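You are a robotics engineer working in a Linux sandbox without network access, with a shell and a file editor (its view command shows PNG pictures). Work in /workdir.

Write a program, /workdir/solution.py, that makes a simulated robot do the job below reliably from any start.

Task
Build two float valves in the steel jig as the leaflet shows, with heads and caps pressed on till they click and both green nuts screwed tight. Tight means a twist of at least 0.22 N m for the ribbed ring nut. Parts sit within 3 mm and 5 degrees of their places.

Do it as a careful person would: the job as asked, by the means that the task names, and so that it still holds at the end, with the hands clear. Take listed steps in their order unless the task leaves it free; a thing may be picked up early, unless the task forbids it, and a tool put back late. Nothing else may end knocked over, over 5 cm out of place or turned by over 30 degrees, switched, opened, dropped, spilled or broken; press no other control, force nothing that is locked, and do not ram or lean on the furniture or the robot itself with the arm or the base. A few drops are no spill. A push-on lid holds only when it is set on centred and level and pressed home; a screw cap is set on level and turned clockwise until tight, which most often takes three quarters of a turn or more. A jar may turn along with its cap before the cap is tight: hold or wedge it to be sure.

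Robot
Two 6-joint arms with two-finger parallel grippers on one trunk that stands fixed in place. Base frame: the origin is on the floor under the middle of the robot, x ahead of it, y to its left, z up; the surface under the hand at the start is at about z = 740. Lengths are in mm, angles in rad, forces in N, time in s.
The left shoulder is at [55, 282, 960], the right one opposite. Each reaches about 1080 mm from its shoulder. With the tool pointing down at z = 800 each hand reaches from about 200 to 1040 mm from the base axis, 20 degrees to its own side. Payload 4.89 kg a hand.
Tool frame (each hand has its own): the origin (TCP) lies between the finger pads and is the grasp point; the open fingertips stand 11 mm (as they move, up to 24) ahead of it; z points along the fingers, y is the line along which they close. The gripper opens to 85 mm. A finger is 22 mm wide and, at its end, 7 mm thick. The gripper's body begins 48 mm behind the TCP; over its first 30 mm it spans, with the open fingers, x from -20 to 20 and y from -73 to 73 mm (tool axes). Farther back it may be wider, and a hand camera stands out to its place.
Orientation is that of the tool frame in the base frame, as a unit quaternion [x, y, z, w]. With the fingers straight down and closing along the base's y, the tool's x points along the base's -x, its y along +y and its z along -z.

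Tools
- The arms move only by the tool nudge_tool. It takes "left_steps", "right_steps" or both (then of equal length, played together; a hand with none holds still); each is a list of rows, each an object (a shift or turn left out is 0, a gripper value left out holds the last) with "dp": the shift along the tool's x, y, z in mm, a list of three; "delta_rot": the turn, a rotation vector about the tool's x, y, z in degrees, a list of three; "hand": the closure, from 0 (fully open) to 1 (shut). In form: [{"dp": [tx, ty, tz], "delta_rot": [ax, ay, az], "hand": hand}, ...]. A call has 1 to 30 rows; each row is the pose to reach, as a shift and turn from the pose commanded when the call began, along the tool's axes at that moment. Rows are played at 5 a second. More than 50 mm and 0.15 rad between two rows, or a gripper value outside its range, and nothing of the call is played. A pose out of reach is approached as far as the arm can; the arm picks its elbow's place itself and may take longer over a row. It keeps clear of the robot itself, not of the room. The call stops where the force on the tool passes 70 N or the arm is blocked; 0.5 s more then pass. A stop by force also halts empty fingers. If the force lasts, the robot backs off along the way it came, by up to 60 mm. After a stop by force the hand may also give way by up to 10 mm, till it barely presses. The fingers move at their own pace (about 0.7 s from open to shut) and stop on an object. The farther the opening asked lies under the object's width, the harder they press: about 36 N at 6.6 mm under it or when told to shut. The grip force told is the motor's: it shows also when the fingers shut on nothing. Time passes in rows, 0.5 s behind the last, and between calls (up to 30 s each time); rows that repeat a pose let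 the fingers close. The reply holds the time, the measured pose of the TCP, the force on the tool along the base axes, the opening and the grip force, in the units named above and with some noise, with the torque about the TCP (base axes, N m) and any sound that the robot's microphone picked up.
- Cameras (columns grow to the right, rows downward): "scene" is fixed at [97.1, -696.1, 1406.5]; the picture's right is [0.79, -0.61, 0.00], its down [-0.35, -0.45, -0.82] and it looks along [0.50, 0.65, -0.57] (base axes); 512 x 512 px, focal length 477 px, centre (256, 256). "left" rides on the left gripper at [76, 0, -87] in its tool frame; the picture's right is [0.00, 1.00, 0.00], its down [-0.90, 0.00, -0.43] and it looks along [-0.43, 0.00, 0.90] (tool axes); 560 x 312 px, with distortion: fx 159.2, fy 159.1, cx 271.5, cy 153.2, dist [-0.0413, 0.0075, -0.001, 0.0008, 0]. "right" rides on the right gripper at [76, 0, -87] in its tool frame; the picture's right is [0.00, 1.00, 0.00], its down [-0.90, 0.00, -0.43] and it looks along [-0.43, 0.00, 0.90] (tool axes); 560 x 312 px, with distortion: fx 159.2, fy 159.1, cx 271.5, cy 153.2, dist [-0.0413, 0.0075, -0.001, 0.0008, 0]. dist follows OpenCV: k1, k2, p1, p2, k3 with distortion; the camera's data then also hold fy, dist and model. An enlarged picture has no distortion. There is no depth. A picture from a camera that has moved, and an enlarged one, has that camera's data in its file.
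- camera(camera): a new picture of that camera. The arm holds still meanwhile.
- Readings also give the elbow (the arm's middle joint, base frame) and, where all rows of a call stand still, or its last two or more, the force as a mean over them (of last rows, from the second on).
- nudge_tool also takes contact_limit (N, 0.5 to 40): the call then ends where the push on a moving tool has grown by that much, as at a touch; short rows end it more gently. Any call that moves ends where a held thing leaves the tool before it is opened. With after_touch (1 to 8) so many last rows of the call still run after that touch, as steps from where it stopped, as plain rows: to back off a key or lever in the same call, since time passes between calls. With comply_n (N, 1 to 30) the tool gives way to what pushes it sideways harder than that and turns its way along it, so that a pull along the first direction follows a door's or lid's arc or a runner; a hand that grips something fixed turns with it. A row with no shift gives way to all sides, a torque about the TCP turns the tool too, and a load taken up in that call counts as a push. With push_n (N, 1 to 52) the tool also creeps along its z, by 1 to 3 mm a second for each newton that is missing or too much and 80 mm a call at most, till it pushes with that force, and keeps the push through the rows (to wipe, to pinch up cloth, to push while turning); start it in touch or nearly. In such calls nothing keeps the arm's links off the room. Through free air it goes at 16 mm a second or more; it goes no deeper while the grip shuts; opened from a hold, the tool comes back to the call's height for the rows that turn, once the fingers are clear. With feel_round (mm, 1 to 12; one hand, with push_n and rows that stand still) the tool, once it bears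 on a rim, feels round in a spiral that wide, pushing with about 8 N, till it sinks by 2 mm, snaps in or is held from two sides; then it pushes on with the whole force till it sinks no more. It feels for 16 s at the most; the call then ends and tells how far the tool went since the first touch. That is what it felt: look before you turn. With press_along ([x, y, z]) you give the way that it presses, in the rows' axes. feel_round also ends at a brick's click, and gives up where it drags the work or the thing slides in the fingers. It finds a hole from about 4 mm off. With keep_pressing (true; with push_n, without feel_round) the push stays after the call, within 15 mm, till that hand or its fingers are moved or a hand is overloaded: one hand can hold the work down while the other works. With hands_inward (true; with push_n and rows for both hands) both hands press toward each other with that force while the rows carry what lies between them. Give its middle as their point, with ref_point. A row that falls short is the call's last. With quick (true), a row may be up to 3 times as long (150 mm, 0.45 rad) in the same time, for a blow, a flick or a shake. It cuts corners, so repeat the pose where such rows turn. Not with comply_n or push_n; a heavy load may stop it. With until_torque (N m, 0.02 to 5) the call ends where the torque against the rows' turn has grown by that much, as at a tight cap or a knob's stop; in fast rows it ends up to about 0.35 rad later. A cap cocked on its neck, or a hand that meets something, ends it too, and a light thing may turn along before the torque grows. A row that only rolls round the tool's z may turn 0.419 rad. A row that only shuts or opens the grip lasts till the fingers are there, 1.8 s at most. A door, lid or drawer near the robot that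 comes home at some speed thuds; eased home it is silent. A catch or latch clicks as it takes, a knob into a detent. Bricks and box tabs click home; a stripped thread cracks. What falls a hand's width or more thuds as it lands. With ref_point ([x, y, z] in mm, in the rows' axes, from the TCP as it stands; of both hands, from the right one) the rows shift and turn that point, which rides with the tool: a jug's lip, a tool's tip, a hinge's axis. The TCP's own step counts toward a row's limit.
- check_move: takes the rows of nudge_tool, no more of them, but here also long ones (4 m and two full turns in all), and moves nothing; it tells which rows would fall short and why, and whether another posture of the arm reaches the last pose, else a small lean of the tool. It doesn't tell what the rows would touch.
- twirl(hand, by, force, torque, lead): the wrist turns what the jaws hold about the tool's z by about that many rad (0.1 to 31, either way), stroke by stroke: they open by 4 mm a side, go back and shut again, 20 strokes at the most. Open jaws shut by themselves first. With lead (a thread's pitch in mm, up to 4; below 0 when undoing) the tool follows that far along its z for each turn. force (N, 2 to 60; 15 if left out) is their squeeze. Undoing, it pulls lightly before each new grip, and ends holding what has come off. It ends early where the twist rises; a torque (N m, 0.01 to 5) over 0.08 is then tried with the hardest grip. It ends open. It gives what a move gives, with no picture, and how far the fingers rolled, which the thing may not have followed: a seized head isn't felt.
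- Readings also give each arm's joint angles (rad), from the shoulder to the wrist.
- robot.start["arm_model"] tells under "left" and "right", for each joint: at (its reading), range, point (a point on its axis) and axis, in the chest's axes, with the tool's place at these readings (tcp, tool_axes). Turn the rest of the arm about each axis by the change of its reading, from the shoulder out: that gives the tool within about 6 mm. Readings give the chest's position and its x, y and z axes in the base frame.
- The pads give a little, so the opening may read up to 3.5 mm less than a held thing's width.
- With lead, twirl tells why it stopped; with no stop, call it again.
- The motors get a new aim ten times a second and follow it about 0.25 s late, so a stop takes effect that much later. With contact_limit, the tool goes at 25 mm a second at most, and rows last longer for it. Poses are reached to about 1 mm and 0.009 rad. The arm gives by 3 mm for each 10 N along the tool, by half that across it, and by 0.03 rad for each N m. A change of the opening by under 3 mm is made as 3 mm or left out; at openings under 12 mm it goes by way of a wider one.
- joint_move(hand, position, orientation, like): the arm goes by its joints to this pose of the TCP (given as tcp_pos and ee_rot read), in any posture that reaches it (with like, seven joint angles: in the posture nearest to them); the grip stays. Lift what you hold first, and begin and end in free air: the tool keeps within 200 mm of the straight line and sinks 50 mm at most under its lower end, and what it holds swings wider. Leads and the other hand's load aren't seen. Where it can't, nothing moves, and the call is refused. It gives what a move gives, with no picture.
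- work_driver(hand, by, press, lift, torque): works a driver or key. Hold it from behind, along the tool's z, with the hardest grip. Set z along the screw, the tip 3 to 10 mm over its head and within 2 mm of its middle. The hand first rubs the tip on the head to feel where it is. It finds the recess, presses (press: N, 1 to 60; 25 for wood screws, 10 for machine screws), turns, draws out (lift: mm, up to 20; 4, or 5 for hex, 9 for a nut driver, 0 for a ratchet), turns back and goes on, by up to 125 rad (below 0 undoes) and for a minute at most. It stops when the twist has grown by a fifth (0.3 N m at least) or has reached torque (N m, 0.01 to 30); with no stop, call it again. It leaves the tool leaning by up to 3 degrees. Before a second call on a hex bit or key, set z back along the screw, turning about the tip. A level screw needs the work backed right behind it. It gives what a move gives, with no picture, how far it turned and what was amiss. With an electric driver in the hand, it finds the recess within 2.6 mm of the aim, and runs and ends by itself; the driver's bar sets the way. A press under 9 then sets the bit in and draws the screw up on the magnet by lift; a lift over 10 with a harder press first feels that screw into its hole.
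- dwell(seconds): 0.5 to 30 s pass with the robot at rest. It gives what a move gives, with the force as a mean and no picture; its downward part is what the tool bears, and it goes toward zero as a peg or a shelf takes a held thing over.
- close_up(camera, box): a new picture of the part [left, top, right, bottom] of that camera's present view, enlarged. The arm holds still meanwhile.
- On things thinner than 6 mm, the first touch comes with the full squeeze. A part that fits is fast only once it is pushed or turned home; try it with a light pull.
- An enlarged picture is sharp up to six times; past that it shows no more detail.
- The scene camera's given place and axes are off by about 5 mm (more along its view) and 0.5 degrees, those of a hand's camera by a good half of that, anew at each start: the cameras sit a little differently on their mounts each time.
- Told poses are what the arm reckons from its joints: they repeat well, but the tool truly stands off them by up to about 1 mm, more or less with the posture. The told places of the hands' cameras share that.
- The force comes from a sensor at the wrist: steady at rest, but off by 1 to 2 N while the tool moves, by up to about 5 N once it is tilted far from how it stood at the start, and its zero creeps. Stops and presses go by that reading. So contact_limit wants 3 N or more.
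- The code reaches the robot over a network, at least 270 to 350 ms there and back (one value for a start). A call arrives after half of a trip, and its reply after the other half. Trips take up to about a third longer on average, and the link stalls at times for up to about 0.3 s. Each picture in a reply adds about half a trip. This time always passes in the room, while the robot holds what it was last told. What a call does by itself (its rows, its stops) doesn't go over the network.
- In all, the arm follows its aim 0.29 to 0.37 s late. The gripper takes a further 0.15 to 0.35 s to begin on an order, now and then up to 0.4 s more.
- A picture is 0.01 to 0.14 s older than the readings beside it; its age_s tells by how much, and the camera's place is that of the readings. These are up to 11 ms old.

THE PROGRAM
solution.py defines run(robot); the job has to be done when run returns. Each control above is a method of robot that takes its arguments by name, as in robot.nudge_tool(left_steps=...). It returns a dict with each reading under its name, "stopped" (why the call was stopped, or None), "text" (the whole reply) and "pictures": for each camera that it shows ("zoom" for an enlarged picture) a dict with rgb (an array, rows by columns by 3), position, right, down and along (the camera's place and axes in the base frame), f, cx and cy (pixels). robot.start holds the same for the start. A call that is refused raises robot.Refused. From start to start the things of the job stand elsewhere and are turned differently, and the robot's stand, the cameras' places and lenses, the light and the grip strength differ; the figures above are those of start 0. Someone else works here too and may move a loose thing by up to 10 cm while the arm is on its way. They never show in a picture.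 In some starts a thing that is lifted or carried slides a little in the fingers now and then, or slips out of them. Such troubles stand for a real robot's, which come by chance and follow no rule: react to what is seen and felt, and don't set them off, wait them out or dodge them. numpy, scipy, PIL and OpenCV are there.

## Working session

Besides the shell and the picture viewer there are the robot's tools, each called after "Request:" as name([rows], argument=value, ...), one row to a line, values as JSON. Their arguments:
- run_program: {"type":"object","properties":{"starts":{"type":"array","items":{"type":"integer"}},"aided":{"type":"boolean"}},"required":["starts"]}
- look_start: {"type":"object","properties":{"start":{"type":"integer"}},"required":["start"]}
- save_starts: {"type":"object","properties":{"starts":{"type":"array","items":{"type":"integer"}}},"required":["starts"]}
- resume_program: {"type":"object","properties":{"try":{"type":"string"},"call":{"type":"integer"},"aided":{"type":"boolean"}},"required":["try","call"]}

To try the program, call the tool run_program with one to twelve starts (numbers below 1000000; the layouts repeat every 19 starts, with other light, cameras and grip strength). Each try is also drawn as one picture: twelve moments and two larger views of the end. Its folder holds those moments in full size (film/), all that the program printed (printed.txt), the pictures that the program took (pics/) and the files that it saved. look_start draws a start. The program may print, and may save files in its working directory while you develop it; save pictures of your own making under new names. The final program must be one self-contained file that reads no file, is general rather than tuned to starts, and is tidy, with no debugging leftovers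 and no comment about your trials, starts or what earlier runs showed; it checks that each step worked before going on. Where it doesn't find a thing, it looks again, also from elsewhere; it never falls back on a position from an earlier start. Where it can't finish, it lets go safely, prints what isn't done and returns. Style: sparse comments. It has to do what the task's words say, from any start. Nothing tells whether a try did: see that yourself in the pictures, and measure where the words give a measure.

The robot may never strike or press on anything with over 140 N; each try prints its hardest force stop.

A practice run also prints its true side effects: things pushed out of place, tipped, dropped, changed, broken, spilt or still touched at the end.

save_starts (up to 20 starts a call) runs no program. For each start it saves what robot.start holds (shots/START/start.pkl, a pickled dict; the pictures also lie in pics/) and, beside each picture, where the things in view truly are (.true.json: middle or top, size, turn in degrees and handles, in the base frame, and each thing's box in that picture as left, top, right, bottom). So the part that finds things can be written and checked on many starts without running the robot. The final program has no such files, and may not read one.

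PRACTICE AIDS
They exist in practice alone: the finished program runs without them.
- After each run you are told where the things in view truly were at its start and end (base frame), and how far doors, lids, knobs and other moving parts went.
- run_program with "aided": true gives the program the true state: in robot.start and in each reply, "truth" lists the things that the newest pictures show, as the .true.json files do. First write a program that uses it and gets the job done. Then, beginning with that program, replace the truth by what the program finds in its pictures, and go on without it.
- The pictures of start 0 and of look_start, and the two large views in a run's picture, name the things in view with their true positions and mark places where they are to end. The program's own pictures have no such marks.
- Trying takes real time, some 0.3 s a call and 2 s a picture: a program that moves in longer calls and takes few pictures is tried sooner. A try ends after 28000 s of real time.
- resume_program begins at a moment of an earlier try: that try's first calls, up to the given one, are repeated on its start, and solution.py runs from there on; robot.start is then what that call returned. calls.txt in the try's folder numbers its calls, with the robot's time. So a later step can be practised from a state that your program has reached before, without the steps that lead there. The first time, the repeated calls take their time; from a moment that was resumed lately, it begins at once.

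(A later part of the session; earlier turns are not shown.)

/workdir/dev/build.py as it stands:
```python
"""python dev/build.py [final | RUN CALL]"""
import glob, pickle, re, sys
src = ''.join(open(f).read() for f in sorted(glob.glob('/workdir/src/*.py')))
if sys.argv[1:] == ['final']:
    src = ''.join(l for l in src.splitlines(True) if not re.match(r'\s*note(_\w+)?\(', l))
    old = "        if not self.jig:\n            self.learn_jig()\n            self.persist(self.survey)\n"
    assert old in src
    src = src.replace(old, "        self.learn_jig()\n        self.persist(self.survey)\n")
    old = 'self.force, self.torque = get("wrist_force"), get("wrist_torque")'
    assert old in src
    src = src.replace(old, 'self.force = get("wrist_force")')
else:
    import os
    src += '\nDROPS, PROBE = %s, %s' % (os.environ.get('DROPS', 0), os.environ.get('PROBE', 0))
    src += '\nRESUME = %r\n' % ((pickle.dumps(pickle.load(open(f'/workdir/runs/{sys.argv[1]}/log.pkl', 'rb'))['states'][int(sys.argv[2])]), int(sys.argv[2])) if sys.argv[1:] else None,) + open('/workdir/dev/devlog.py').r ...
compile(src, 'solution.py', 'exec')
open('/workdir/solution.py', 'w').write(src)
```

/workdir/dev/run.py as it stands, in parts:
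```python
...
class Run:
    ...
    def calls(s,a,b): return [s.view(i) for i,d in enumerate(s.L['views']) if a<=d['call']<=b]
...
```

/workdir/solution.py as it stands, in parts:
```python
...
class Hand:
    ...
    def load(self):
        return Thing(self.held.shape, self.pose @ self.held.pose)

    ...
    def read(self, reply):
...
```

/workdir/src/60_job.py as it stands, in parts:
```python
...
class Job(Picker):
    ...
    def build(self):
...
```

View /tmp/end_a.png

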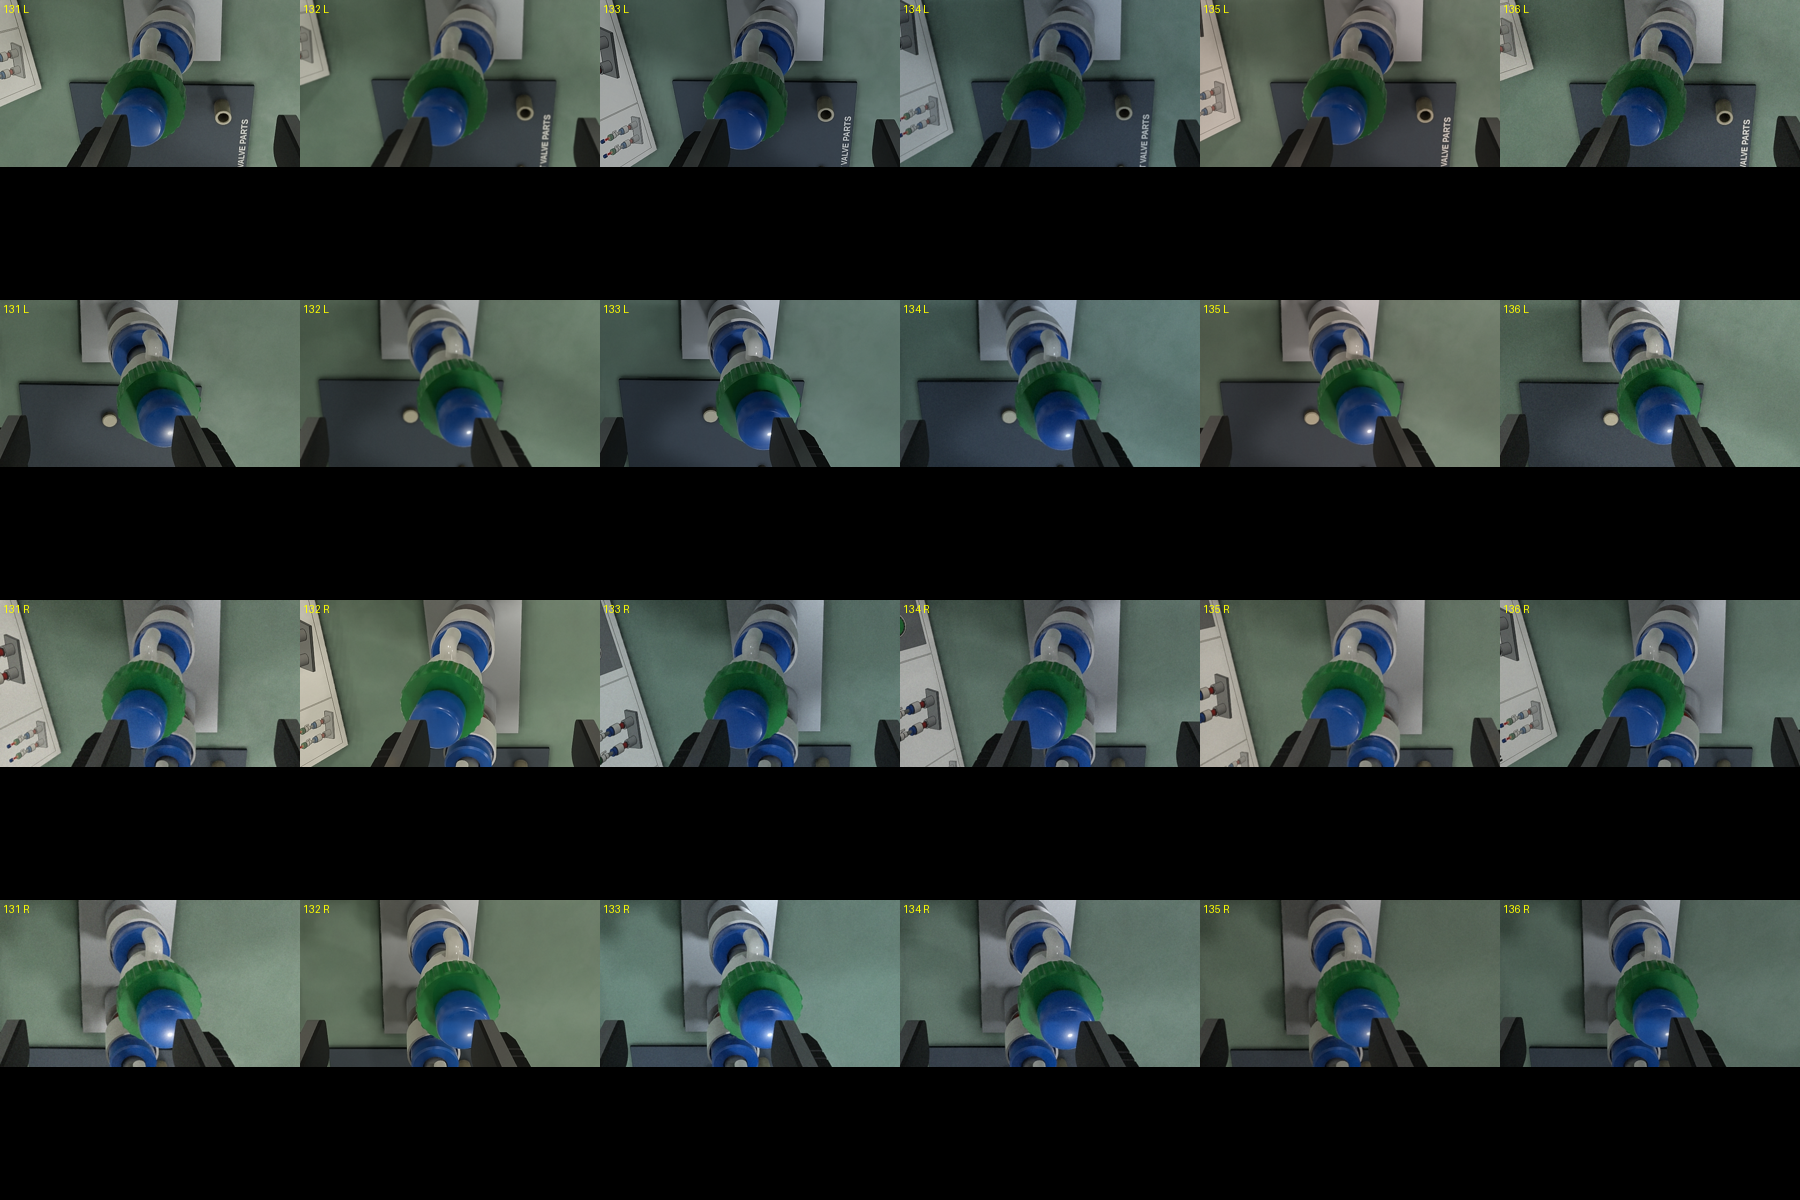

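View /tmp/end_b.png

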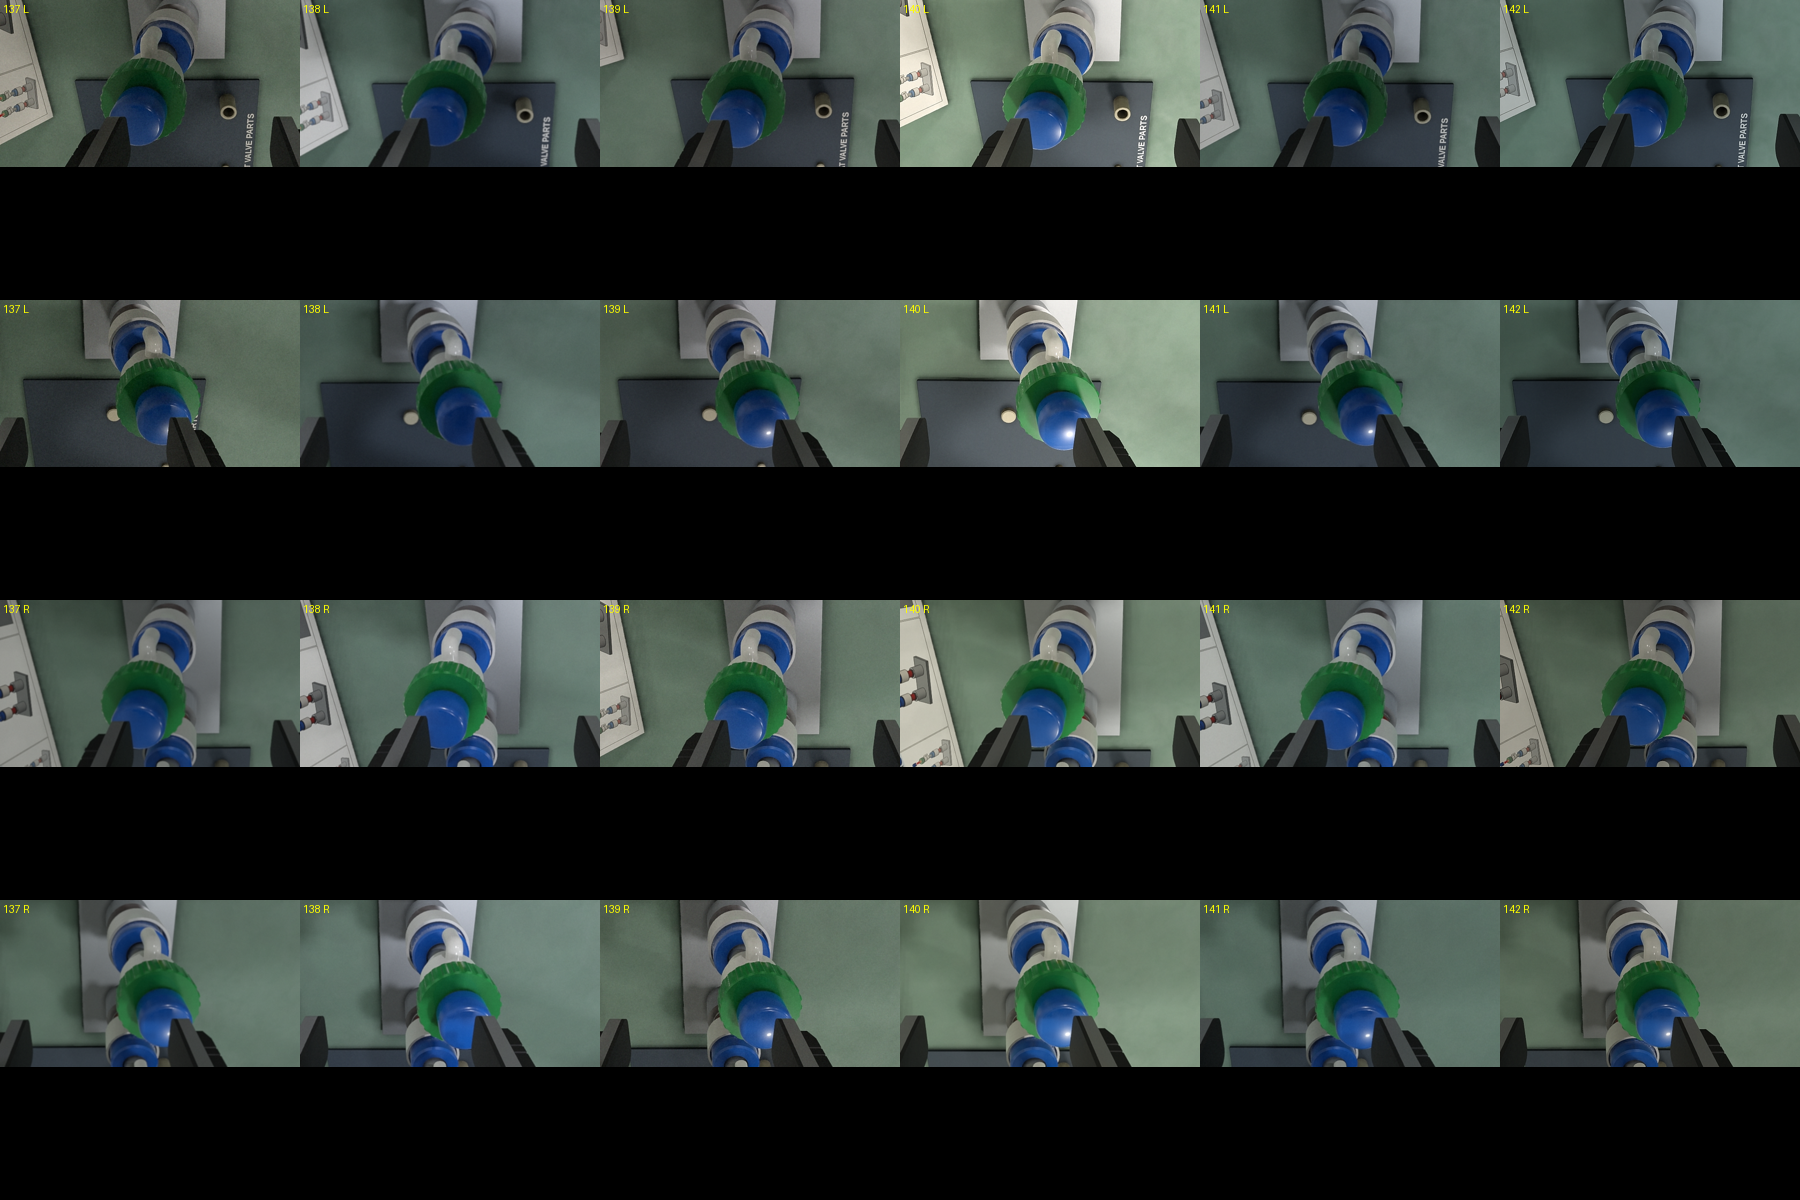

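```bash
cd /workdir && grep -n "def search" -A32 solution.py; grep -n "def survey" -A30 solution.py; grep -n "Slipped\|raise Lost" solution.py; f=$(ls runs/063_start131/pics/*.json | head -30 | tail -1); cat $f; for s in $(seq 131 142); do echo $s $(awk '{print $4}' runs/063_start$s/calls.txt | sort | uniq -c | tr '\n' ' '); done
```

```text
1520:    def search(self, place):
1521-        """Looks again at the bench round a place."""
1522-        hand = self.hand_at(place)
1523-        if hand.held:
1524-            hand = self.other(hand)
1525-        spots = [place[:2] + [x, y] for x, y in ((-60, -110), (-60, 110), (0, 0), (70, 110), (70, -110))]
1526-        self.update(self.sweep(hand, spots), np.r_[place[:2] - 170, TABLE], place[:2] + 170)
1527-
1528-    def missing(self):
1529-        known = self.things() + [hand.held for hand in self.hands if hand.held]
1530-        return [shape for shape in PARTS for _ in range(2 - sum(thing.shape is shape for thing in known))]
1531-
1532-    def forget(self, thing):
1533-        """Notes that a close look didn't show a loose part at its place."""
1534-        self.loose.remove(thing)
1535-        self.vacant.append(thing)
1536-
1537-    def update(self, views, low, high, rating=0.73):
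1538-        """Forgets the loose parts in a box that are no longer there, and looks for all that are missing."""
1539-        def enough(thing):
1540-            return rating + 0.1 * sum(old.shape is thing.shape and norm(old.middle - thing.middle) < 20 for old in self.vacant)
1541-        for thing in list(self.loose):
1542-            seen = [view for view in views_of_thing(thing, views) if view.shows(thing.middle, 10)]
1543-            if len(seen) > 1 and (low[:2] < thing.middle[:2]).all() and (thing.middle[:2] < high).all():
1544-                fit(thing, seen, thing.neighbours(self.things()), reach=2.5, freedom=(3, 3, 1, 5, 5, 5))
1545-                if thing.support < 0.45:
1546-                    self.loose.remove(thing)
1547-        if self.missing() and views:
1548-            known = [thing for thing in self.things() if thing.shape not in HOLDERS]
1549-            found = find_parts(self.missing(), views, low, high, known, enough)
1550-            self.loose += found
1551-
1552-
1502:    def survey(self):
1503-        """Looks over the whole bench, each time from other places."""
1504-        views, (rows, columns, rating) = [], next(self.surveys)
1505-        for hand in self.hands:
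1506-            spots = [self.jig.p[:2] + [x, hand.sign * y] for i, x in enumerate(rows) for y in columns[::(-1) ** i]]
1507-            views += self.sweep(hand, spots)
1508-        low, high = self.jig.p[:2] + [min(rows) - 160, -max(columns) - 210], self.jig.p[:2] + [400, max(columns) + 210]
1509-        low = np.r_[low, TABLE]
1510-        first = self.leaflet is None
1511-        if first:
1512-            self.leaflet = find_leaflet(views, low, high)
1513-            if self.leaflet is None:
1514-                raise Trouble("the leaflet was not found")
1515-            self.fixed.insert(0, self.leaflet)
1516-        self.update(views, low, high, rating)
1517-        if first:
1518-            self.fixed += find_holders(views, low, high, self.loose)
1519-
1520-    def search(self, place):
1521-        """Looks again at the bench round a place."""
1522-        hand = self.hand_at(place)
1523-        if hand.held:
1524-            hand = self.other(hand)
1525-        spots = [place[:2] + [x, y] for x, y in ((-60, -110), (-60, 110), (0, 0), (70, 110), (70, -110))]
1526-        self.update(self.sweep(hand, spots), np.r_[place[:2] - 170, TABLE], place[:2] + 170)
1527-
1528-    def missing(self):
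1529-        known = self.things() + [hand.held for hand in self.hands if hand.held]
1530-        return [shape for shape in PARTS for _ in range(2 - sum(thing.shape is shape for thing in known))]
1531-
1532-    def forget(self, thing):
46:class Slipped(Lost):
1126:                raise Lost(f"the {self.side} arm met something on its way", part[-1].p)
1189:            raise Slipped(lost)
1589:            raise Lost(f"there is no way to grip the {thing.shape.name}", thing.middle)
1609:            raise Lost(f"the {thing.shape.name} has gone from its place", thing.middle)
1624:                raise Lost(f"the fingers met something at the {thing.shape.name}", thing.middle)
1629:                raise Lost(f"the {thing.shape.name} has gone from between the fingers", thing.middle)
1632:                raise Lost(f"the fingers didn't close on the {thing.shape.name}", thing.middle)
1922:            raise Lost(f"the {thing.shape.name} isn't on the {valve.name} valve", valve.top)
1975:        except Slipped as slip:
{"position": [583.2, 11.7, 1036.0], "right": [-0.0022, 1.0, -0.0015], "down": [0.9017, 0.0026, 0.4324], "along": [0.4324, -0.0004, -0.9017], "f": 927.8, "cx": 53.9, "cy": 283.2, "age_s": 0.127}131 258 check_move 258 close_up 644 nudge_tool 4 twirl
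132 262 check_move 260 close_up 655 nudge_tool 4 twirl
133 247 check_move 247 close_up 628 nudge_tool 4 twirl
134 267 check_move 266 close_up 671 nudge_tool 4 twirl
135 275 check_move 270 close_up 710 nudge_tool 4 twirl
136 304 check_move 298 close_up 707 nudge_tool 4 twirl
137 250 check_move 247 close_up 658 nudge_tool 4 twirl
138 273 check_move 271 close_up 687 nudge_tool 4 twirl
139 251 check_move 252 close_up 675 nudge_tool 4 twirl
140 256 check_move 254 close_up 648 nudge_tool 4 twirl
141 256 check_move 256 close_up 654 nudge_tool 4 twirl
142 245 check_move 246 close_up 604 nudge_tool 4 twirl
```

```bash
cd /workdir && grep -n "def hold_by_top" -A60 solution.py; grep -n "def pick" -A50 solution.py | head -120
```

```text
1712:    def hold_by_top(self, shape):
1713-        for _ in range(6):
1714-            hand = next((hand for hand in self.hands if hand.held), None) or self.fetch(shape)
1715-            if hand.grip.kind == "top":
1716-                self.park(self.other(hand))
1717-                return hand
1718-            if hand.grip.kind in ("side", "bottom"):
1719-                self.hand_over(hand)
1720-            else:
1721-                self.set_down(hand)
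1722-        raise Trouble(f"the {shape.name} can't be turned upright")
1723-
1724-    def set_down(self, hand):
1725-        """Lays the held part on a free spot of the bench."""
1726-        self.park(self.other(hand))
1727-        room, axis = self.room(hand), DOWN @ hand.held.pose.axis
1728-        R = swing(axis, {"top": Z, "slant": Z, "bottom": -Z}.get(hand.grip.kind, unit(axis * [1, 1, 0]))) @ DOWN
1729-        for x, y in product((-180, -230), (150, 260, 40, 370)):
1730-            low = Pose(self.jig.p + [x, hand.sign * y, 0], R)
1731-            low = low.shifted(Z * (TABLE - lowest(low, hand.opening, hand.held)))
1732-            if room.gap(low, 85, hand.held) > 20 and self.try_travel(hand, low.shifted(Z * 30)):
1733-                hand.feel(low.shifted(-Z * 3), 5)
1734-                self.loose.append(hand.load)
1735-                hand.release(hand.grip.opening)
1736-                hand.move(hand.aim.back(60), step=15)
1737-                return
1738-        raise OutOfReach(f"there is no room to lay the {hand.held.shape.name} down")
1739-
1740-
1741-# The height of each part's lower end in the finished valve, and the part that it goes onto.
1742-SEATS = {TUBE: (757, SOCKET), COLLAR: (806, TUBE), GUARD: (830, TUBE), FLOAT: (833.5, TUBE), FILTER: (895, TUBE),
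1743-         HEAD: (909, TUBE), DIAPHRAGM: (952, HEAD), INSERT: (956, HEAD), NUT: (952, INSERT), CAP: (970.5, INSERT)}
1744-# How far over its seat a part may come to rest before it is turned or pressed home.
1745-SHORT = {TUBE: 10, HEAD: 14, NUT: 9, CAP: 13}
1746-NECK, STAND_OFF, TIGHT = 917, 70, 0.35
1747-
1748-
1749-class Job(Picker):
1750-    """Builds the valves, step by step."""
1751-
1752-    def spout_error(self, head):
1753-        return wrap(head.yaw - heading(-self.jig.R[:, 1]))
1754-
1755-    def upright(self, hand, point, yaw):
1756-        """The tool's pose that stands the held part on a point."""
1757-        R = swing(down(yaw) @ hand.held.pose.axis, Z) @ down(yaw)
1758-        return Pose(point - R @ hand.held.pose.p, R)
1759-
1760-    def choose_valve(self, hand):
1761-        """The nearest valve that lacks the held part, and the tool's turn over it."""
1762-        shape, room = hand.held.shape, self.room(hand)
1763-        wish = -self.spout_error(Thing(HEAD, Pose([0, 0, 0], DOWN) @ hand.held.pose)) if shape is HEAD else 0
1764-        for valve in self.valves[::hand.sign]:
1765-            for yaw in sorted(np.r_[wish, -120:121:30], key=lambda yaw: abs(wrap(yaw - wish))) if shape not in valve.parts else ():
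1766-                high, low = (self.upright(hand, valve.top + Z * z, yaw) for z in (25, 3))
1767-                postures = [hand.chain.posture(pose) for pose in (high, low)]
1768-                if all(q is not None and room.arm_gap(q) > 5 for q in postures) and room.gap(low, hand.grip.opening) > 3:
1769-                    return valve, yaw
1770-        raise OutOfReach(f"the {hand.side} hand can't bring the {shape.name} to its valve")
1771-
1772-    def aim_at(self, hand, valve, yaw):
```

```bash
cd /workdir && grep -n "def sweep" -A18 solution.py; sed -n 1175,1190p solution.py; python - <<'E'
import glob,os,json
import numpy as np
for s in range(131,143):
    fs=sorted(glob.glob(f'runs/063_start{s}/pics/*_zoom.json'),key=lambda f:int(os.path.basename(f).split('_')[0]))
    J=[json.load(open(f)) for f in fs]
    z0=np.median([j['position'][2] for j in J[8:20]])
    wide=[i for i,j in enumerate(J) if j['f']<200]
    # group
    g=[];
    for i in wide:
        if g and i-g[-1][-1]<=3: g[-1].append(i)
        else: g.append([i])
    print(s,len(J),[(int(os.path.basename(fs[a[0]]).split('_')[0]),len(a),int(J[a[0]]['position'][2])) for a in g])
E
```

```text
1491:    def sweep(self, hand, spots):
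1492-        """Wide views from above these spots; the hand leans to see those that it can't get over."""
1493-        views = []
1494-        self.park(self.other(hand))
1495-        for x, y in spots:
1496-            for lean, z in ((0, 1010), (0, 1050), (15, 1010), (30, 990), (40, 960)):
1497-                if self.try_travel(hand, Pose([x - 5.5 * lean, y, z], turn(Y, -lean) @ DOWN), 85):
1498-                    views.append(hand.snap([135, 22, 409, 175]))
1499-                    break
1500-        return views
1501-
1502-    def survey(self):
1503-        """Looks over the whole bench, each time from other places."""
1504-        views, (rows, columns, rating) = [], next(self.surveys)
1505-        for hand in self.hands:
1506-            spots = [self.jig.p[:2] + [x, hand.sign * y] for i, x in enumerate(rows) for y in columns[::(-1) ** i]]
1507-            views += self.sweep(hand, spots)
1508-        low, high = self.jig.p[:2] + [min(rows) - 160, -max(columns) - 210], self.jig.p[:2] + [400, max(columns) + 210]
1509-        low = np.r_[low, TABLE]
        self.play([self.aim] * 2, opening)

    def close_on(self, width):
        """Tells whether the fingers have met something of that width."""
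        self.jaws(max(width - 12, 0))
        return abs(self.opening - width + 0.7) < 3 and self.squeeze > 5

    def release(self, opening):
        self.held = self.width = None
        self.jaws(opening)

    def check_hold(self):
        if self.held and (self.squeeze < 5 or self.opening < self.width - 5):
            lost, self.held, self.width = self.load, None, None
            raise Slipped(lost)

131 258 [(145, 1, 883), (228, 1, 882)]
132 260 [(191, 1, 852)]
133 247 []
134 266 [(209, 1, 853)]
135 270 [(199, 1, 883)]
136 298 [(192, 1, 943)]
137 247 []
138 271 []
139 252 [(210, 1, 886)]
140 254 []
141 256 []
142 246 [(195, 1, 885)]
```

```bash
cd /workdir && python - <<'E'
import glob,os,json
import numpy as np
for s in range(131,143):
    fs=sorted(glob.glob(f'runs/063_start{s}/pics/*_zoom.json'),key=lambda f:int(os.path.basename(f).split('_')[0]))
    J=[json.load(open(f)) for f in fs]
    F=np.array([j['f'] for j in J])
    vals,c=np.unique(np.round(F[10:30],0),return_counts=True); f0=vals[c.argmax()]
    wide=[i for i,j in enumerate(J) if abs(j['f']-f0)<8 and j['position'][2]>1040]
    g=[]
    for i in wide:
        if g and i-g[-1][-1]<=1: g[-1].append(i)
        else: g.append([i])
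    print(s,f0,[(int(os.path.basename(fs[a[0]]).split('_')[0]),len(a)) for a in g if len(a)>=3])
E
```

```text
131 928.0 []
132 951.0 []
133 784.0 []
134 784.0 []
135 784.0 []
136 951.0 []
137 784.0 []
138 784.0 []
139 928.0 []
140 784.0 []
141 951.0 []
142 784.0 []
```

```bash
cd /workdir && python - <<'E'
import glob,os,json
import numpy as np
for s in range(131,143):
    fs=sorted(glob.glob(f'runs/063_start{s}/pics/*_zoom.json'),key=lambda f:int(os.path.basename(f).split('_')[0]))
    J=[json.load(open(f)) for f in fs]
    if s==131: print([(round(j['f']),round(j['position'][2])) for j in J[:60]])
E
```

```text
[(293, 1147), (946, 1147), (935, 1147), (916, 1127), (931, 1127), (946, 1061), (945, 1061), (946, 1005), (945, 1005), (951, 1037), (784, 1037), (928, 1037), (926, 1037), (797, 1037), (951, 1037), (293, 1147), (938, 1147), (948, 1147), (928, 1127), (911, 1127), (946, 1060), (943, 1060), (946, 1004), (945, 1004), (951, 1036), (797, 1036), (928, 1036), (926, 1036), (784, 1036), (951, 1036), (310, 1096), (310, 1096), (310, 1097), (310, 1096), (310, 1096), (310, 1096), (310, 1074), (310, 1097), (310, 1097), (310, 1098), (310, 1098), (310, 1098), (310, 1097), (310, 1098), (310, 1097), (310, 1075), (310, 1097), (310, 1098), (234, 931), (234, 931), (261, 932), (315, 863), (168, 884), (337, 1178), (336, 1178), (364, 1178), (518, 1113), (784, 1078), (798, 1077), (282, 1077)]
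```

```bash
cd /workdir && python - <<'E'
import glob,os,json
import numpy as np
for s in range(131,143):
    fs=sorted(glob.glob(f'runs/063_start{s}/pics/*_zoom.json'),key=lambda f:int(os.path.basename(f).split('_')[0]))
    J=[json.load(open(f)) for f in fs]
    f0=J[31]['f']
    wide=[i for i,j in enumerate(J) if min(abs(j['f']-f0),abs(j['f']-J[46]['f']))<0.15 and j['position'][2]>1040]
    g=[]
    for i in wide:
        if g and i-g[-1][-1]<=1: g[-1].append(i)
        else: g.append([i])
    print(s,f0,[(a[0],int(os.path.basename(fs[a[0]]).split('_')[0]),len(a)) for a in g if len(a)>=2])
E
```

```text
131 310.3 [(30, 63, 18)]
132 310.3 [(30, 63, 18), (184, 855, 5)]
133 310.3 [(30, 63, 18)]
134 310.3 [(30, 64, 18), (226, 1052, 5)]
135 310.3 [(30, 63, 18), (83, 313, 5)]
136 310.3 [(30, 63, 18), (169, 745, 29)]
137 310.3 [(30, 63, 18)]
138 310.3 [(30, 63, 18), (70, 262, 5)]
139 310.3 [(30, 63, 18)]
140 310.3 [(30, 64, 18)]
141 310.3 [(30, 63, 18), (136, 604, 5)]
142 310.3 [(30, 64, 18)]
```

```bash
cd /workdir && python - <<'E'
import glob,os,json
import numpy as np
from PIL import Image,ImageDraw
W,H=225,170
eps=[(132,184,5),(134,226,5),(135,83,5),(136,169,29),(138,70,5),(141,136,5)]
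M=Image.new('RGB',(W*8,H*6))
for r,(s,i,n) in enumerate(eps):
    fs=sorted(glob.glob(f'runs/063_start{s}/pics/*_zoom.png'),key=lambda f:int(os.path.basename(f).split('_')[0]))
    for c,k in enumerate([i-5,i-4,i-3,i-2,i-1,i+2,i+n,i+n+1]):
        im=Image.open(fs[k]).convert('RGB');im.thumbnail((W-3,H-3))
        M.paste(im,(c*W,r*H));ImageDraw.Draw(M).text((c*W+3,r*H+3),f'{s} {os.path.basename(fs[k])[:-9]}',fill='yellow')
    print(s,[(os.path.basename(fs[k])[:-9],[round(v) for v in json.load(open(fs[k][:-4]+'.json'))['position']]) for k in (i-3,i-2,i-1,i+2,i+n,i+n+1)])
M.save('/tmp/eps.png')
E
```

```text
132 [('838', [457, 210, 921]), ('841', [437, 255, 922]), ('850', [438, 255, 857]), ('861', [437, 252, 1097]), ('870', [436, 392, 919]), ('873', [437, 302, 919])]
134 [('1035', [604, 231, 908]), ('1039', [582, 275, 910]), ('1047', [582, 288, 857]), ('1058', [583, 285, 1098]), ('1067', [645, 292, 909]), ('1070', [649, 203, 911])]
135 [('303', [567, -264, 925]), ('307', [538, -349, 921]), ('310', [534, -300, 924]), ('319', [527, -313, 1099]), ('329', [617, -261, 924]), ('332', [616, -351, 924])]
136 [('725', [624, -37, 1089]), ('728', [594, -56, 1124]), ('734', [568, -69, 1082]), ('751', [486, 22, 1097]), ('838', [392, 406, 920]), ('841', [418, 321, 937])]
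138 [('244', [636, -257, 923]), ('248', [615, -212, 923]), ('256', [607, -217, 867]), ('268', [603, -214, 1098]), ('280', [605, 356, 918]), ('283', [604, 267, 924])]
141 [('594', [774, 105, 899]), ('597', [731, 128, 904]), ('600', [769, 151, 908]), ('610', [627, 36, 1098]), ('619', [755, 110, 905]), ('622', [710, 131, 906])]
```

View /tmp/eps.png

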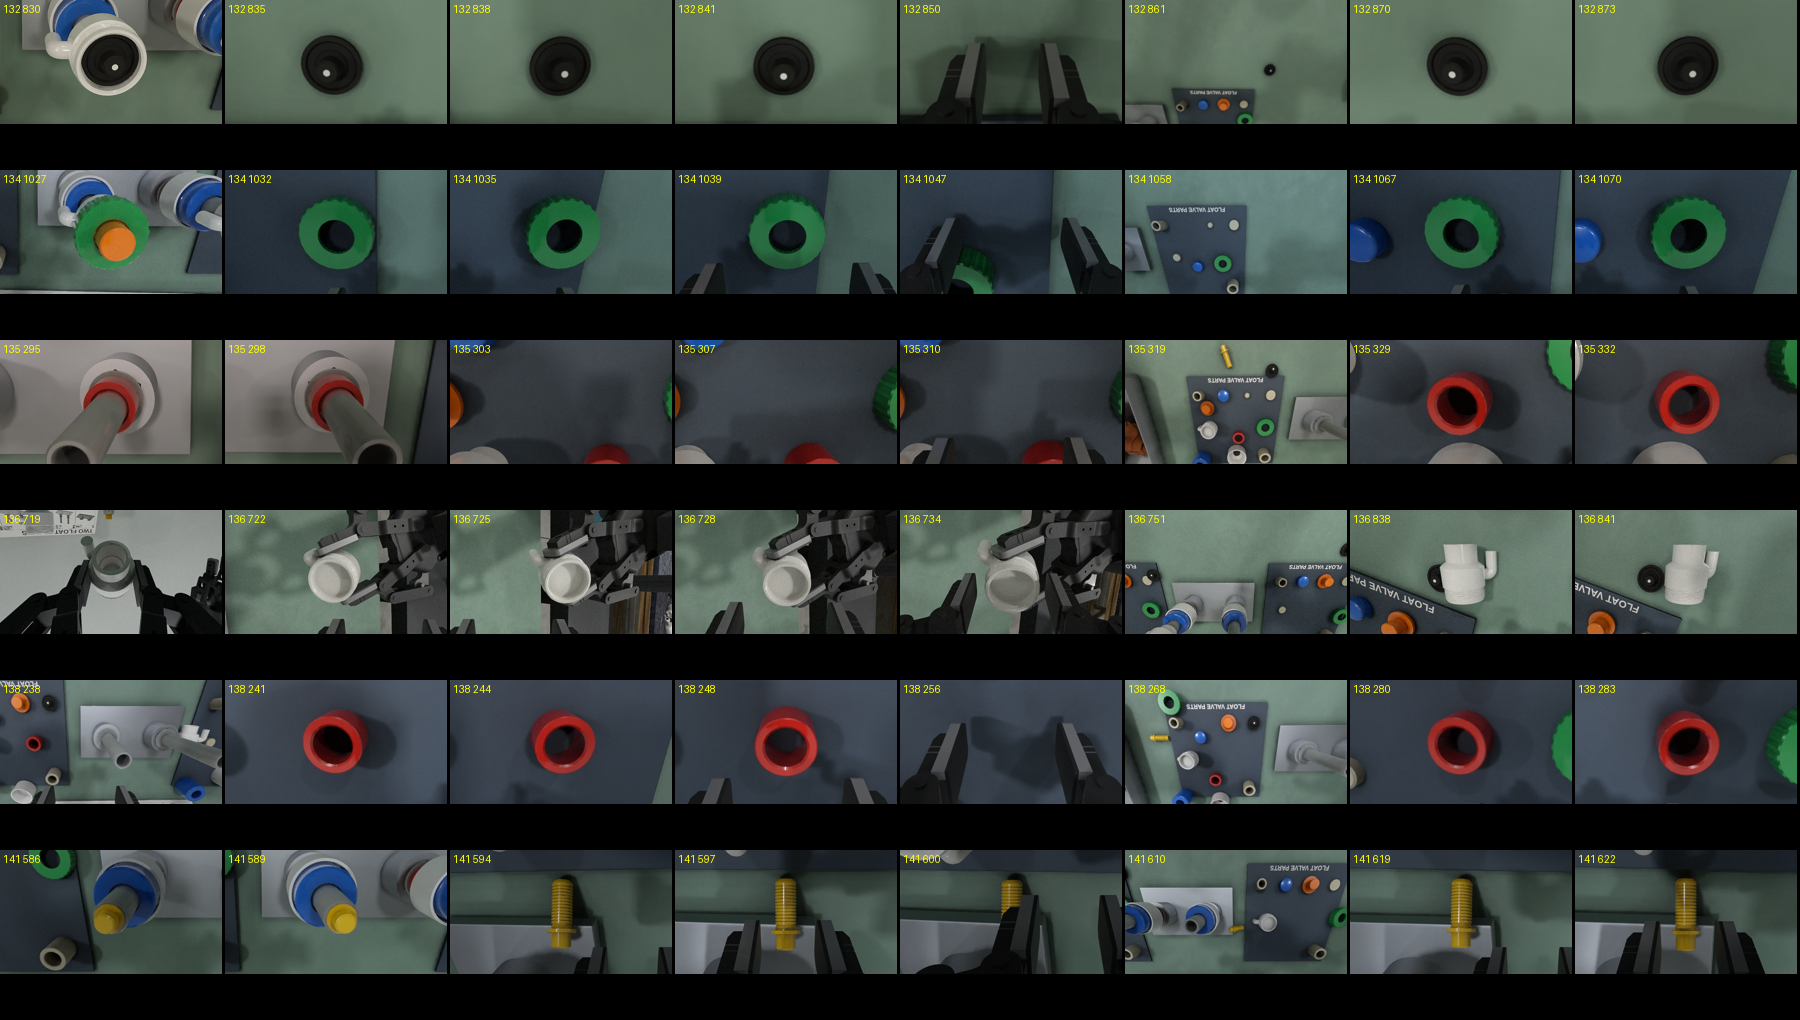

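```bash
cd /workdir && python - <<'E'
L=open('runs/063_start136/calls.txt').read().splitlines()
idx=[i for i,l in enumerate(L) if 'close_up' in l]
print('\n'.join(L[idx[160]:idx[171]+1]))
E
grep -n "def hand_over" -A52 solution.py; ls runs/063_start136/film; python - <<'E'
import glob,os,json
from PIL import Image,ImageDraw
fs=sorted(glob.glob('/workdir/runs/063_start136/pics/*_zoom.png'),key=lambda f:int(os.path.basename(f).split('_')[0]))
M=Image.new('RGB',(1680,1260))
for n,k in enumerate(list(range(158,170))):
    im=Image.open(fs[k]).convert('RGB');im.thumbnail((557,312))
    M.paste(im,((n%3)*560,(n//3)*315));ImageDraw.Draw(M).text(((n%3)*560+3,(n//3)*315+3),os.path.basename(fs[k]),fill='yellow')
    print(os.path.basename(fs[k]),json.load(open(fs[k][:-4]+'.json')))
M.save('/tmp/h136.png')
E
```

```text
649 929.9 s close_up
650 930.4 s check_move
651 932.4 s nudge_tool
652 932.7 s close_up
653 933.2 s check_move
654 934.9 s nudge_tool
655 935.2 s close_up
656 936.5 s check_move
657 938.3 s nudge_tool
658 941.7 s nudge_tool
659 942.0 s close_up
660 944.0 s nudge_tool
661 945.8 s nudge_tool
662 947.9 s nudge_tool
663 948.3 s check_move
664 952.0 s nudge_tool
665 952.8 s check_move
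666 955.6 s nudge_tool
667 955.9 s close_up
668 956.7 s check_move
669 960.8 s nudge_tool
670 961.2 s close_up
671 961.7 s check_move
672 963.6 s nudge_tool
673 963.9 s close_up
674 964.4 s check_move
675 966.2 s nudge_tool
676 966.5 s close_up
677 967.5 s check_move
678 969.0 s nudge_tool
679 970.6 s nudge_tool
680 972.1 s nudge_tool
681 974.7 s nudge_tool
682 975.0 s close_up
683 977.3 s nudge_tool
684 979.2 s nudge_tool
685 981.4 s nudge_tool
686 981.8 s check_move
687 985.2 s nudge_tool
688 985.5 s check_move
689 987.6 s nudge_tool
690 988.0 s check_move
691 991.1 s nudge_tool
692 991.5 s close_up
693 991.9 s check_move
694 994.3 s nudge_tool
695 994.6 s close_up
696 995.1 s check_move
697 997.1 s nudge_tool
698 997.4 s close_up
1698:    def hand_over(self, giver):
1699-        taker = self.other(giver)
1700-        self.park(taker)
1701-        self.travel(giver, self.offer(giver))
1702-        self.feel_hold(giver)
1703-        thing = giver.load
1704-        try:
1705-            self.take(taker, thing)
1706-        except Lost as trouble:
1707-            raise Trouble(str(trouble)) from None
1708-        clear = giver.aim.back(retreat(giver))
1709-        giver.release(giver.grip.opening)
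1710-        giver.move(clear, step=15)
1711-
1712-    def hold_by_top(self, shape):
1713-        for _ in range(6):
1714-            hand = next((hand for hand in self.hands if hand.held), None) or self.fetch(shape)
1715-            if hand.grip.kind == "top":
1716-                self.park(self.other(hand))
1717-                return hand
1718-            if hand.grip.kind in ("side", "bottom"):
1719-                self.hand_over(hand)
1720-            else:
1721-                self.set_down(hand)
1722-        raise Trouble(f"the {shape.name} can't be turned upright")
1723-
1724-    def set_down(self, hand):
1725-        """Lays the held part on a free spot of the bench."""
1726-        self.park(self.other(hand))
1727-        room, axis = self.room(hand), DOWN @ hand.held.pose.axis
1728-        R = swing(axis, {"top": Z, "slant": Z, "bottom": -Z}.get(hand.grip.kind, unit(axis * [1, 1, 0]))) @ DOWN
1729-        for x, y in product((-180, -230), (150, 260, 40, 370)):
1730-            low = Pose(self.jig.p + [x, hand.sign * y, 0], R)
1731-            low = low.shifted(Z * (TABLE - lowest(low, hand.opening, hand.held)))
1732-            if room.gap(low, 85, hand.held) > 20 and self.try_travel(hand, low.shifted(Z * 30)):
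1733-                hand.feel(low.shifted(-Z * 3), 5)
1734-                self.loose.append(hand.load)
1735-                hand.release(hand.grip.opening)
1736-                hand.move(hand.aim.back(60), step=15)
1737-                return
1738-        raise OutOfReach(f"there is no room to lay the {hand.held.shape.name} down")
1739-
1740-
1741-# The height of each part's lower end in the finished valve, and the part that it goes onto.
1742-SEATS = {TUBE: (757, SOCKET), COLLAR: (806, TUBE), GUARD: (830, TUBE), FLOAT: (833.5, TUBE), FILTER: (895, TUBE),
1743-         HEAD: (909, TUBE), DIAPHRAGM: (952, HEAD), INSERT: (956, HEAD), NUT: (952, INSERT), CAP: (970.5, INSERT)}
1744-# How far over its seat a part may come to rest before it is turned or pressed home.
1745-SHORT = {TUBE: 10, HEAD: 14, NUT: 9, CAP: 13}
1746-NECK, STAND_OFF, TIGHT = 917, 70, 0.35
1747-
1748-
1749-class Job(Picker):
1750-    """Builds the valves, step by step."""
00_0s.png
01_55s.png
02_106s.png
03_207s.png
04_322s.png
05_495s.png
06_678s.png
07_880s.png
08_1087s.png
09_1340s.png
10_1664s.png
11_2033s.png
690_zoom.png {'position': [641.6, 112.5, 883.4], 'right': [-0.1536, -0.9877, 0.0285], 'down': [-0.9721, 0.1561, 0.175], 'along': [-0.1774, -0.0009, -0.9842], 'f': 356.4, 'cx': 280.2, 'cy': 157.2, 'age_s': 0.015}
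697_zoom.png {'position': [379.6, -43.5, 960.4], 'right': [-0.002, 0.0015, -1.0], 'down': [0.6361, 0.7715, -0.0001], 'along': [0.7715, -0.6361, -0.0025], 'f': 341.1, 'cx': 282.4, 'cy': 157.1, 'age_s': 0.026}
701_zoom.png {'position': [330.0, -152.4, 1071.3], 'right': [-0.6376, 0.7518, -0.1679], 'down': [0.3373, 0.4686, 0.8165], 'along': [0.6926, 0.4639, -0.5524], 'f': 458.3, 'cx': 408.4, 'cy': 218.4, 'age_s': 0.021}
704_zoom.png {'position': [387.2, -220.5, 1085.7], 'right': [-0.6375, 0.7519, -0.1681], 'down': [0.3373, 0.4687, 0.8164], 'along': [0.6926, 0.4637, -0.5525], 'f': 464.3, 'cx': 166.9, 'cy': 214.4, 'age_s': 0.025}
707_zoom.png {'position': [346.8, -199.0, 1068.2], 'right': [-0.6375, 0.7518, -0.1681], 'down': [0.3376, 0.4687, 0.8163], 'along': [0.6925, 0.4637, -0.5526], 'f': 501.9, 'cx': 289.7, 'cy': 169.2, 'age_s': 0.025}
711_zoom.png {'position': [385.2, -188.7, 1010.4], 'right': [-0.6523, 0.7575, -0.0295], 'down': [0.4173, 0.3913, 0.8202], 'along': [0.6327, 0.5227, -0.5714], 'f': 351.2, 'cx': 291.6, 'cy': 78.3, 'age_s': 0.038}
719_zoom.png {'position': [366.2, -83.7, 939.2], 'right': [-0.4224, 0.9064, -0.0017], 'down': [-0.1694, -0.0772, 0.9826], 'along': [0.8904, 0.4153, 0.1861], 'f': 333.9, 'cx': 289.0, 'cy': 83.0, 'age_s': 0.044}
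722_zoom.png {'position': [557.2, -35.3, 1149.0], 'right': [-0.7475, 0.0263, 0.6637], 'down': [0.108, 0.9907, 0.0822], 'along': [-0.6555, 0.1331, -0.7435], 'f': 482.0, 'cx': 400.7, 'cy': 226.0, 'age_s': 0.03}
725_zoom.png {'position': [623.8, -37.4, 1089.2], 'right': [-0.7477, 0.0264, 0.6635], 'down': [0.108, 0.9907, 0.0823], 'along': [-0.6552, 0.1332, -0.7437], 'f': 478.3, 'cx': 160.3, 'cy': 226.9, 'age_s': 0.043}
728_zoom.png {'position': [594.3, -55.7, 1123.7], 'right': [-0.7475, 0.0264, 0.6636], 'down': [0.1079, 0.9907, 0.0821], 'along': [-0.6554, 0.133, -0.7435], 'f': 523.6, 'cx': 278.3, 'cy': 179.6, 'age_s': 0.034}
734_zoom.png {'position': [567.6, -69.4, 1081.8], 'right': [-0.724, -0.0933, 0.6835], 'down': [0.0181, 0.9879, 0.154], 'along': [-0.6896, 0.1238, -0.7136], 'f': 433.5, 'cx': 280.0, 'cy': 115.7, 'age_s': 0.039}
745_zoom.png {'position': [425.6, -87.3, 1096.3], 'right': [0.0019, 1.0, 0.0004], 'down': [0.9024, -0.0019, 0.4308], 'along': [0.4308, -0.0004, -0.9024], 'f': 310.3, 'cx': 279.7, 'cy': 267.6, 'age_s': 0.025}
```

View /tmp/h136.png

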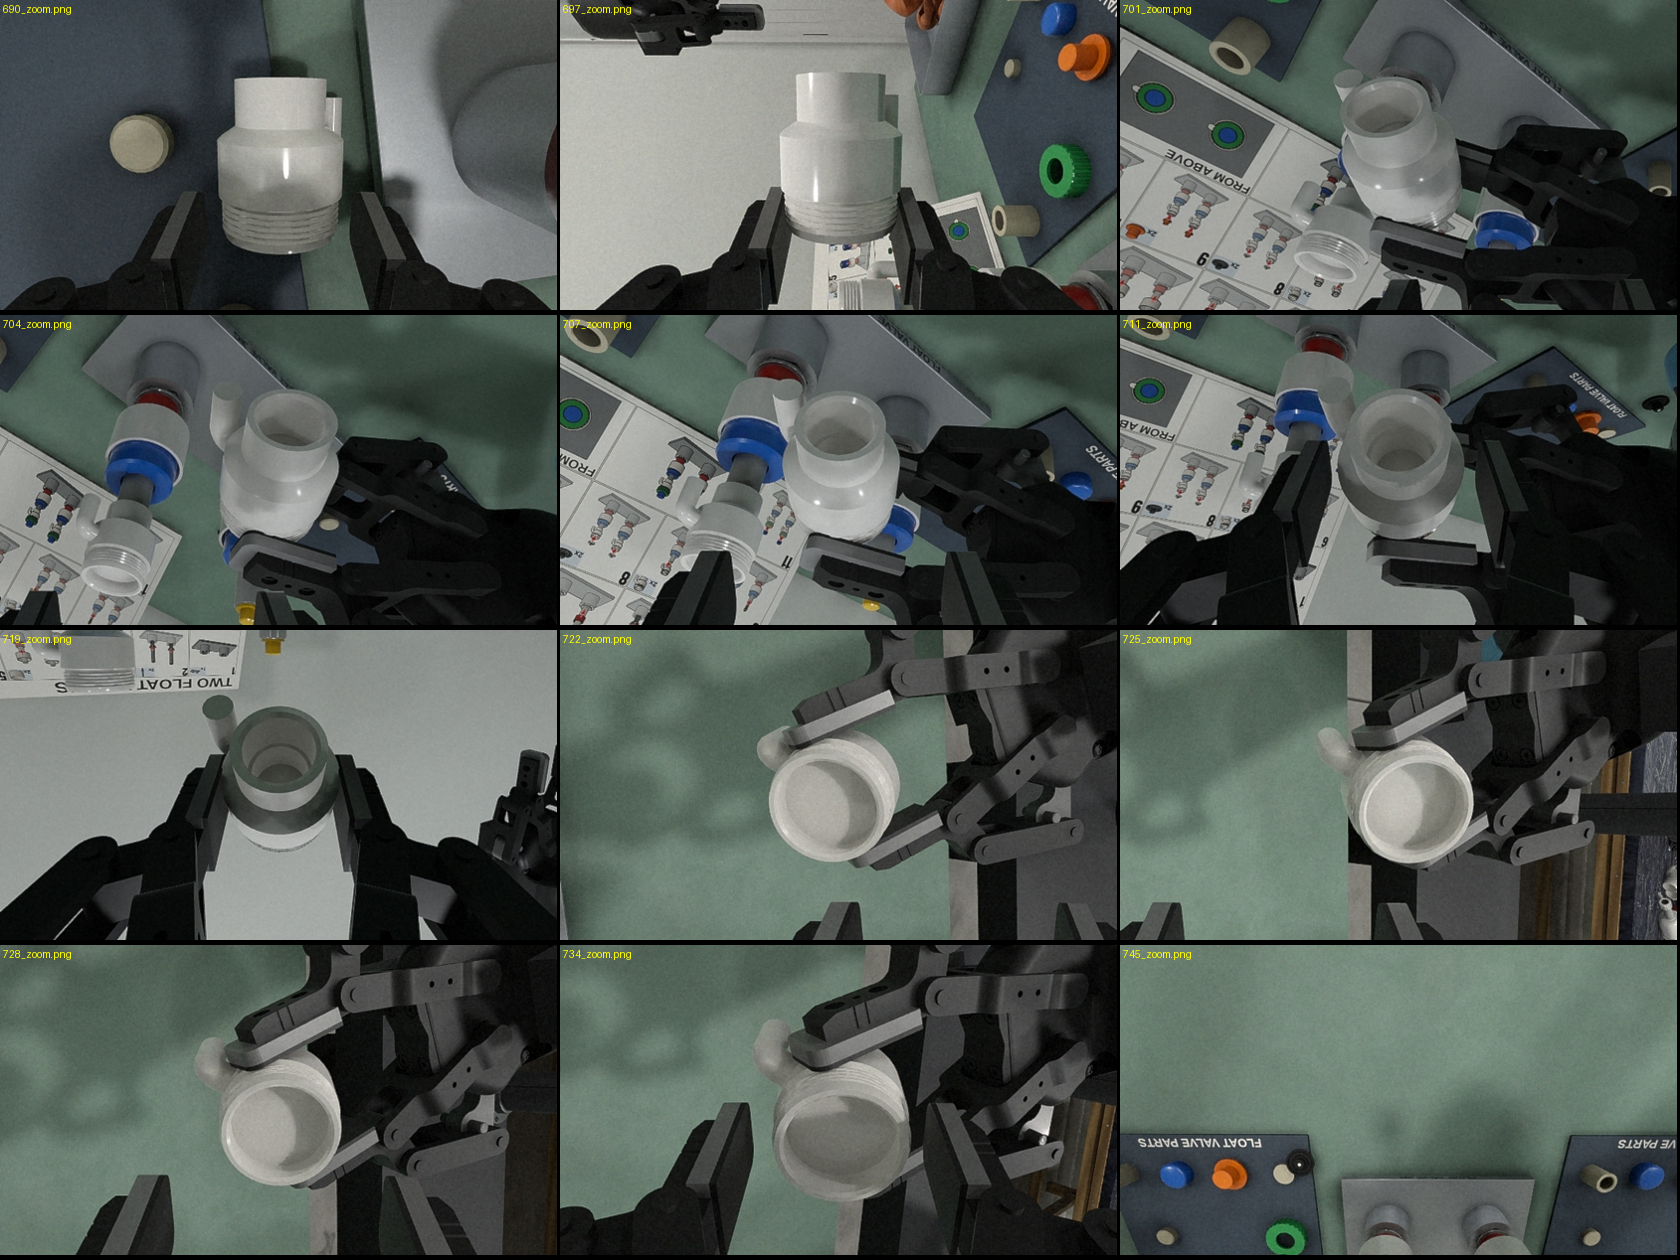

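```bash
cd /workdir
python dev/build.py && cat dev/sum.sh && grep -n "truth" dev/devlog.py | head
```

```text
for d in /workdir/runs/$1_start*; do echo "== $(basename $d): $(tr '\n' ' ' < $d/printed.txt | cut -c1-200)"; grep "TROUBLE\|END\|BLOCKED\|SHORT\|Error\|thud\|crack" $d/log.txt | sed 's/array//g; s/  */ /g' | cut -c1-${W:-150}; done
```

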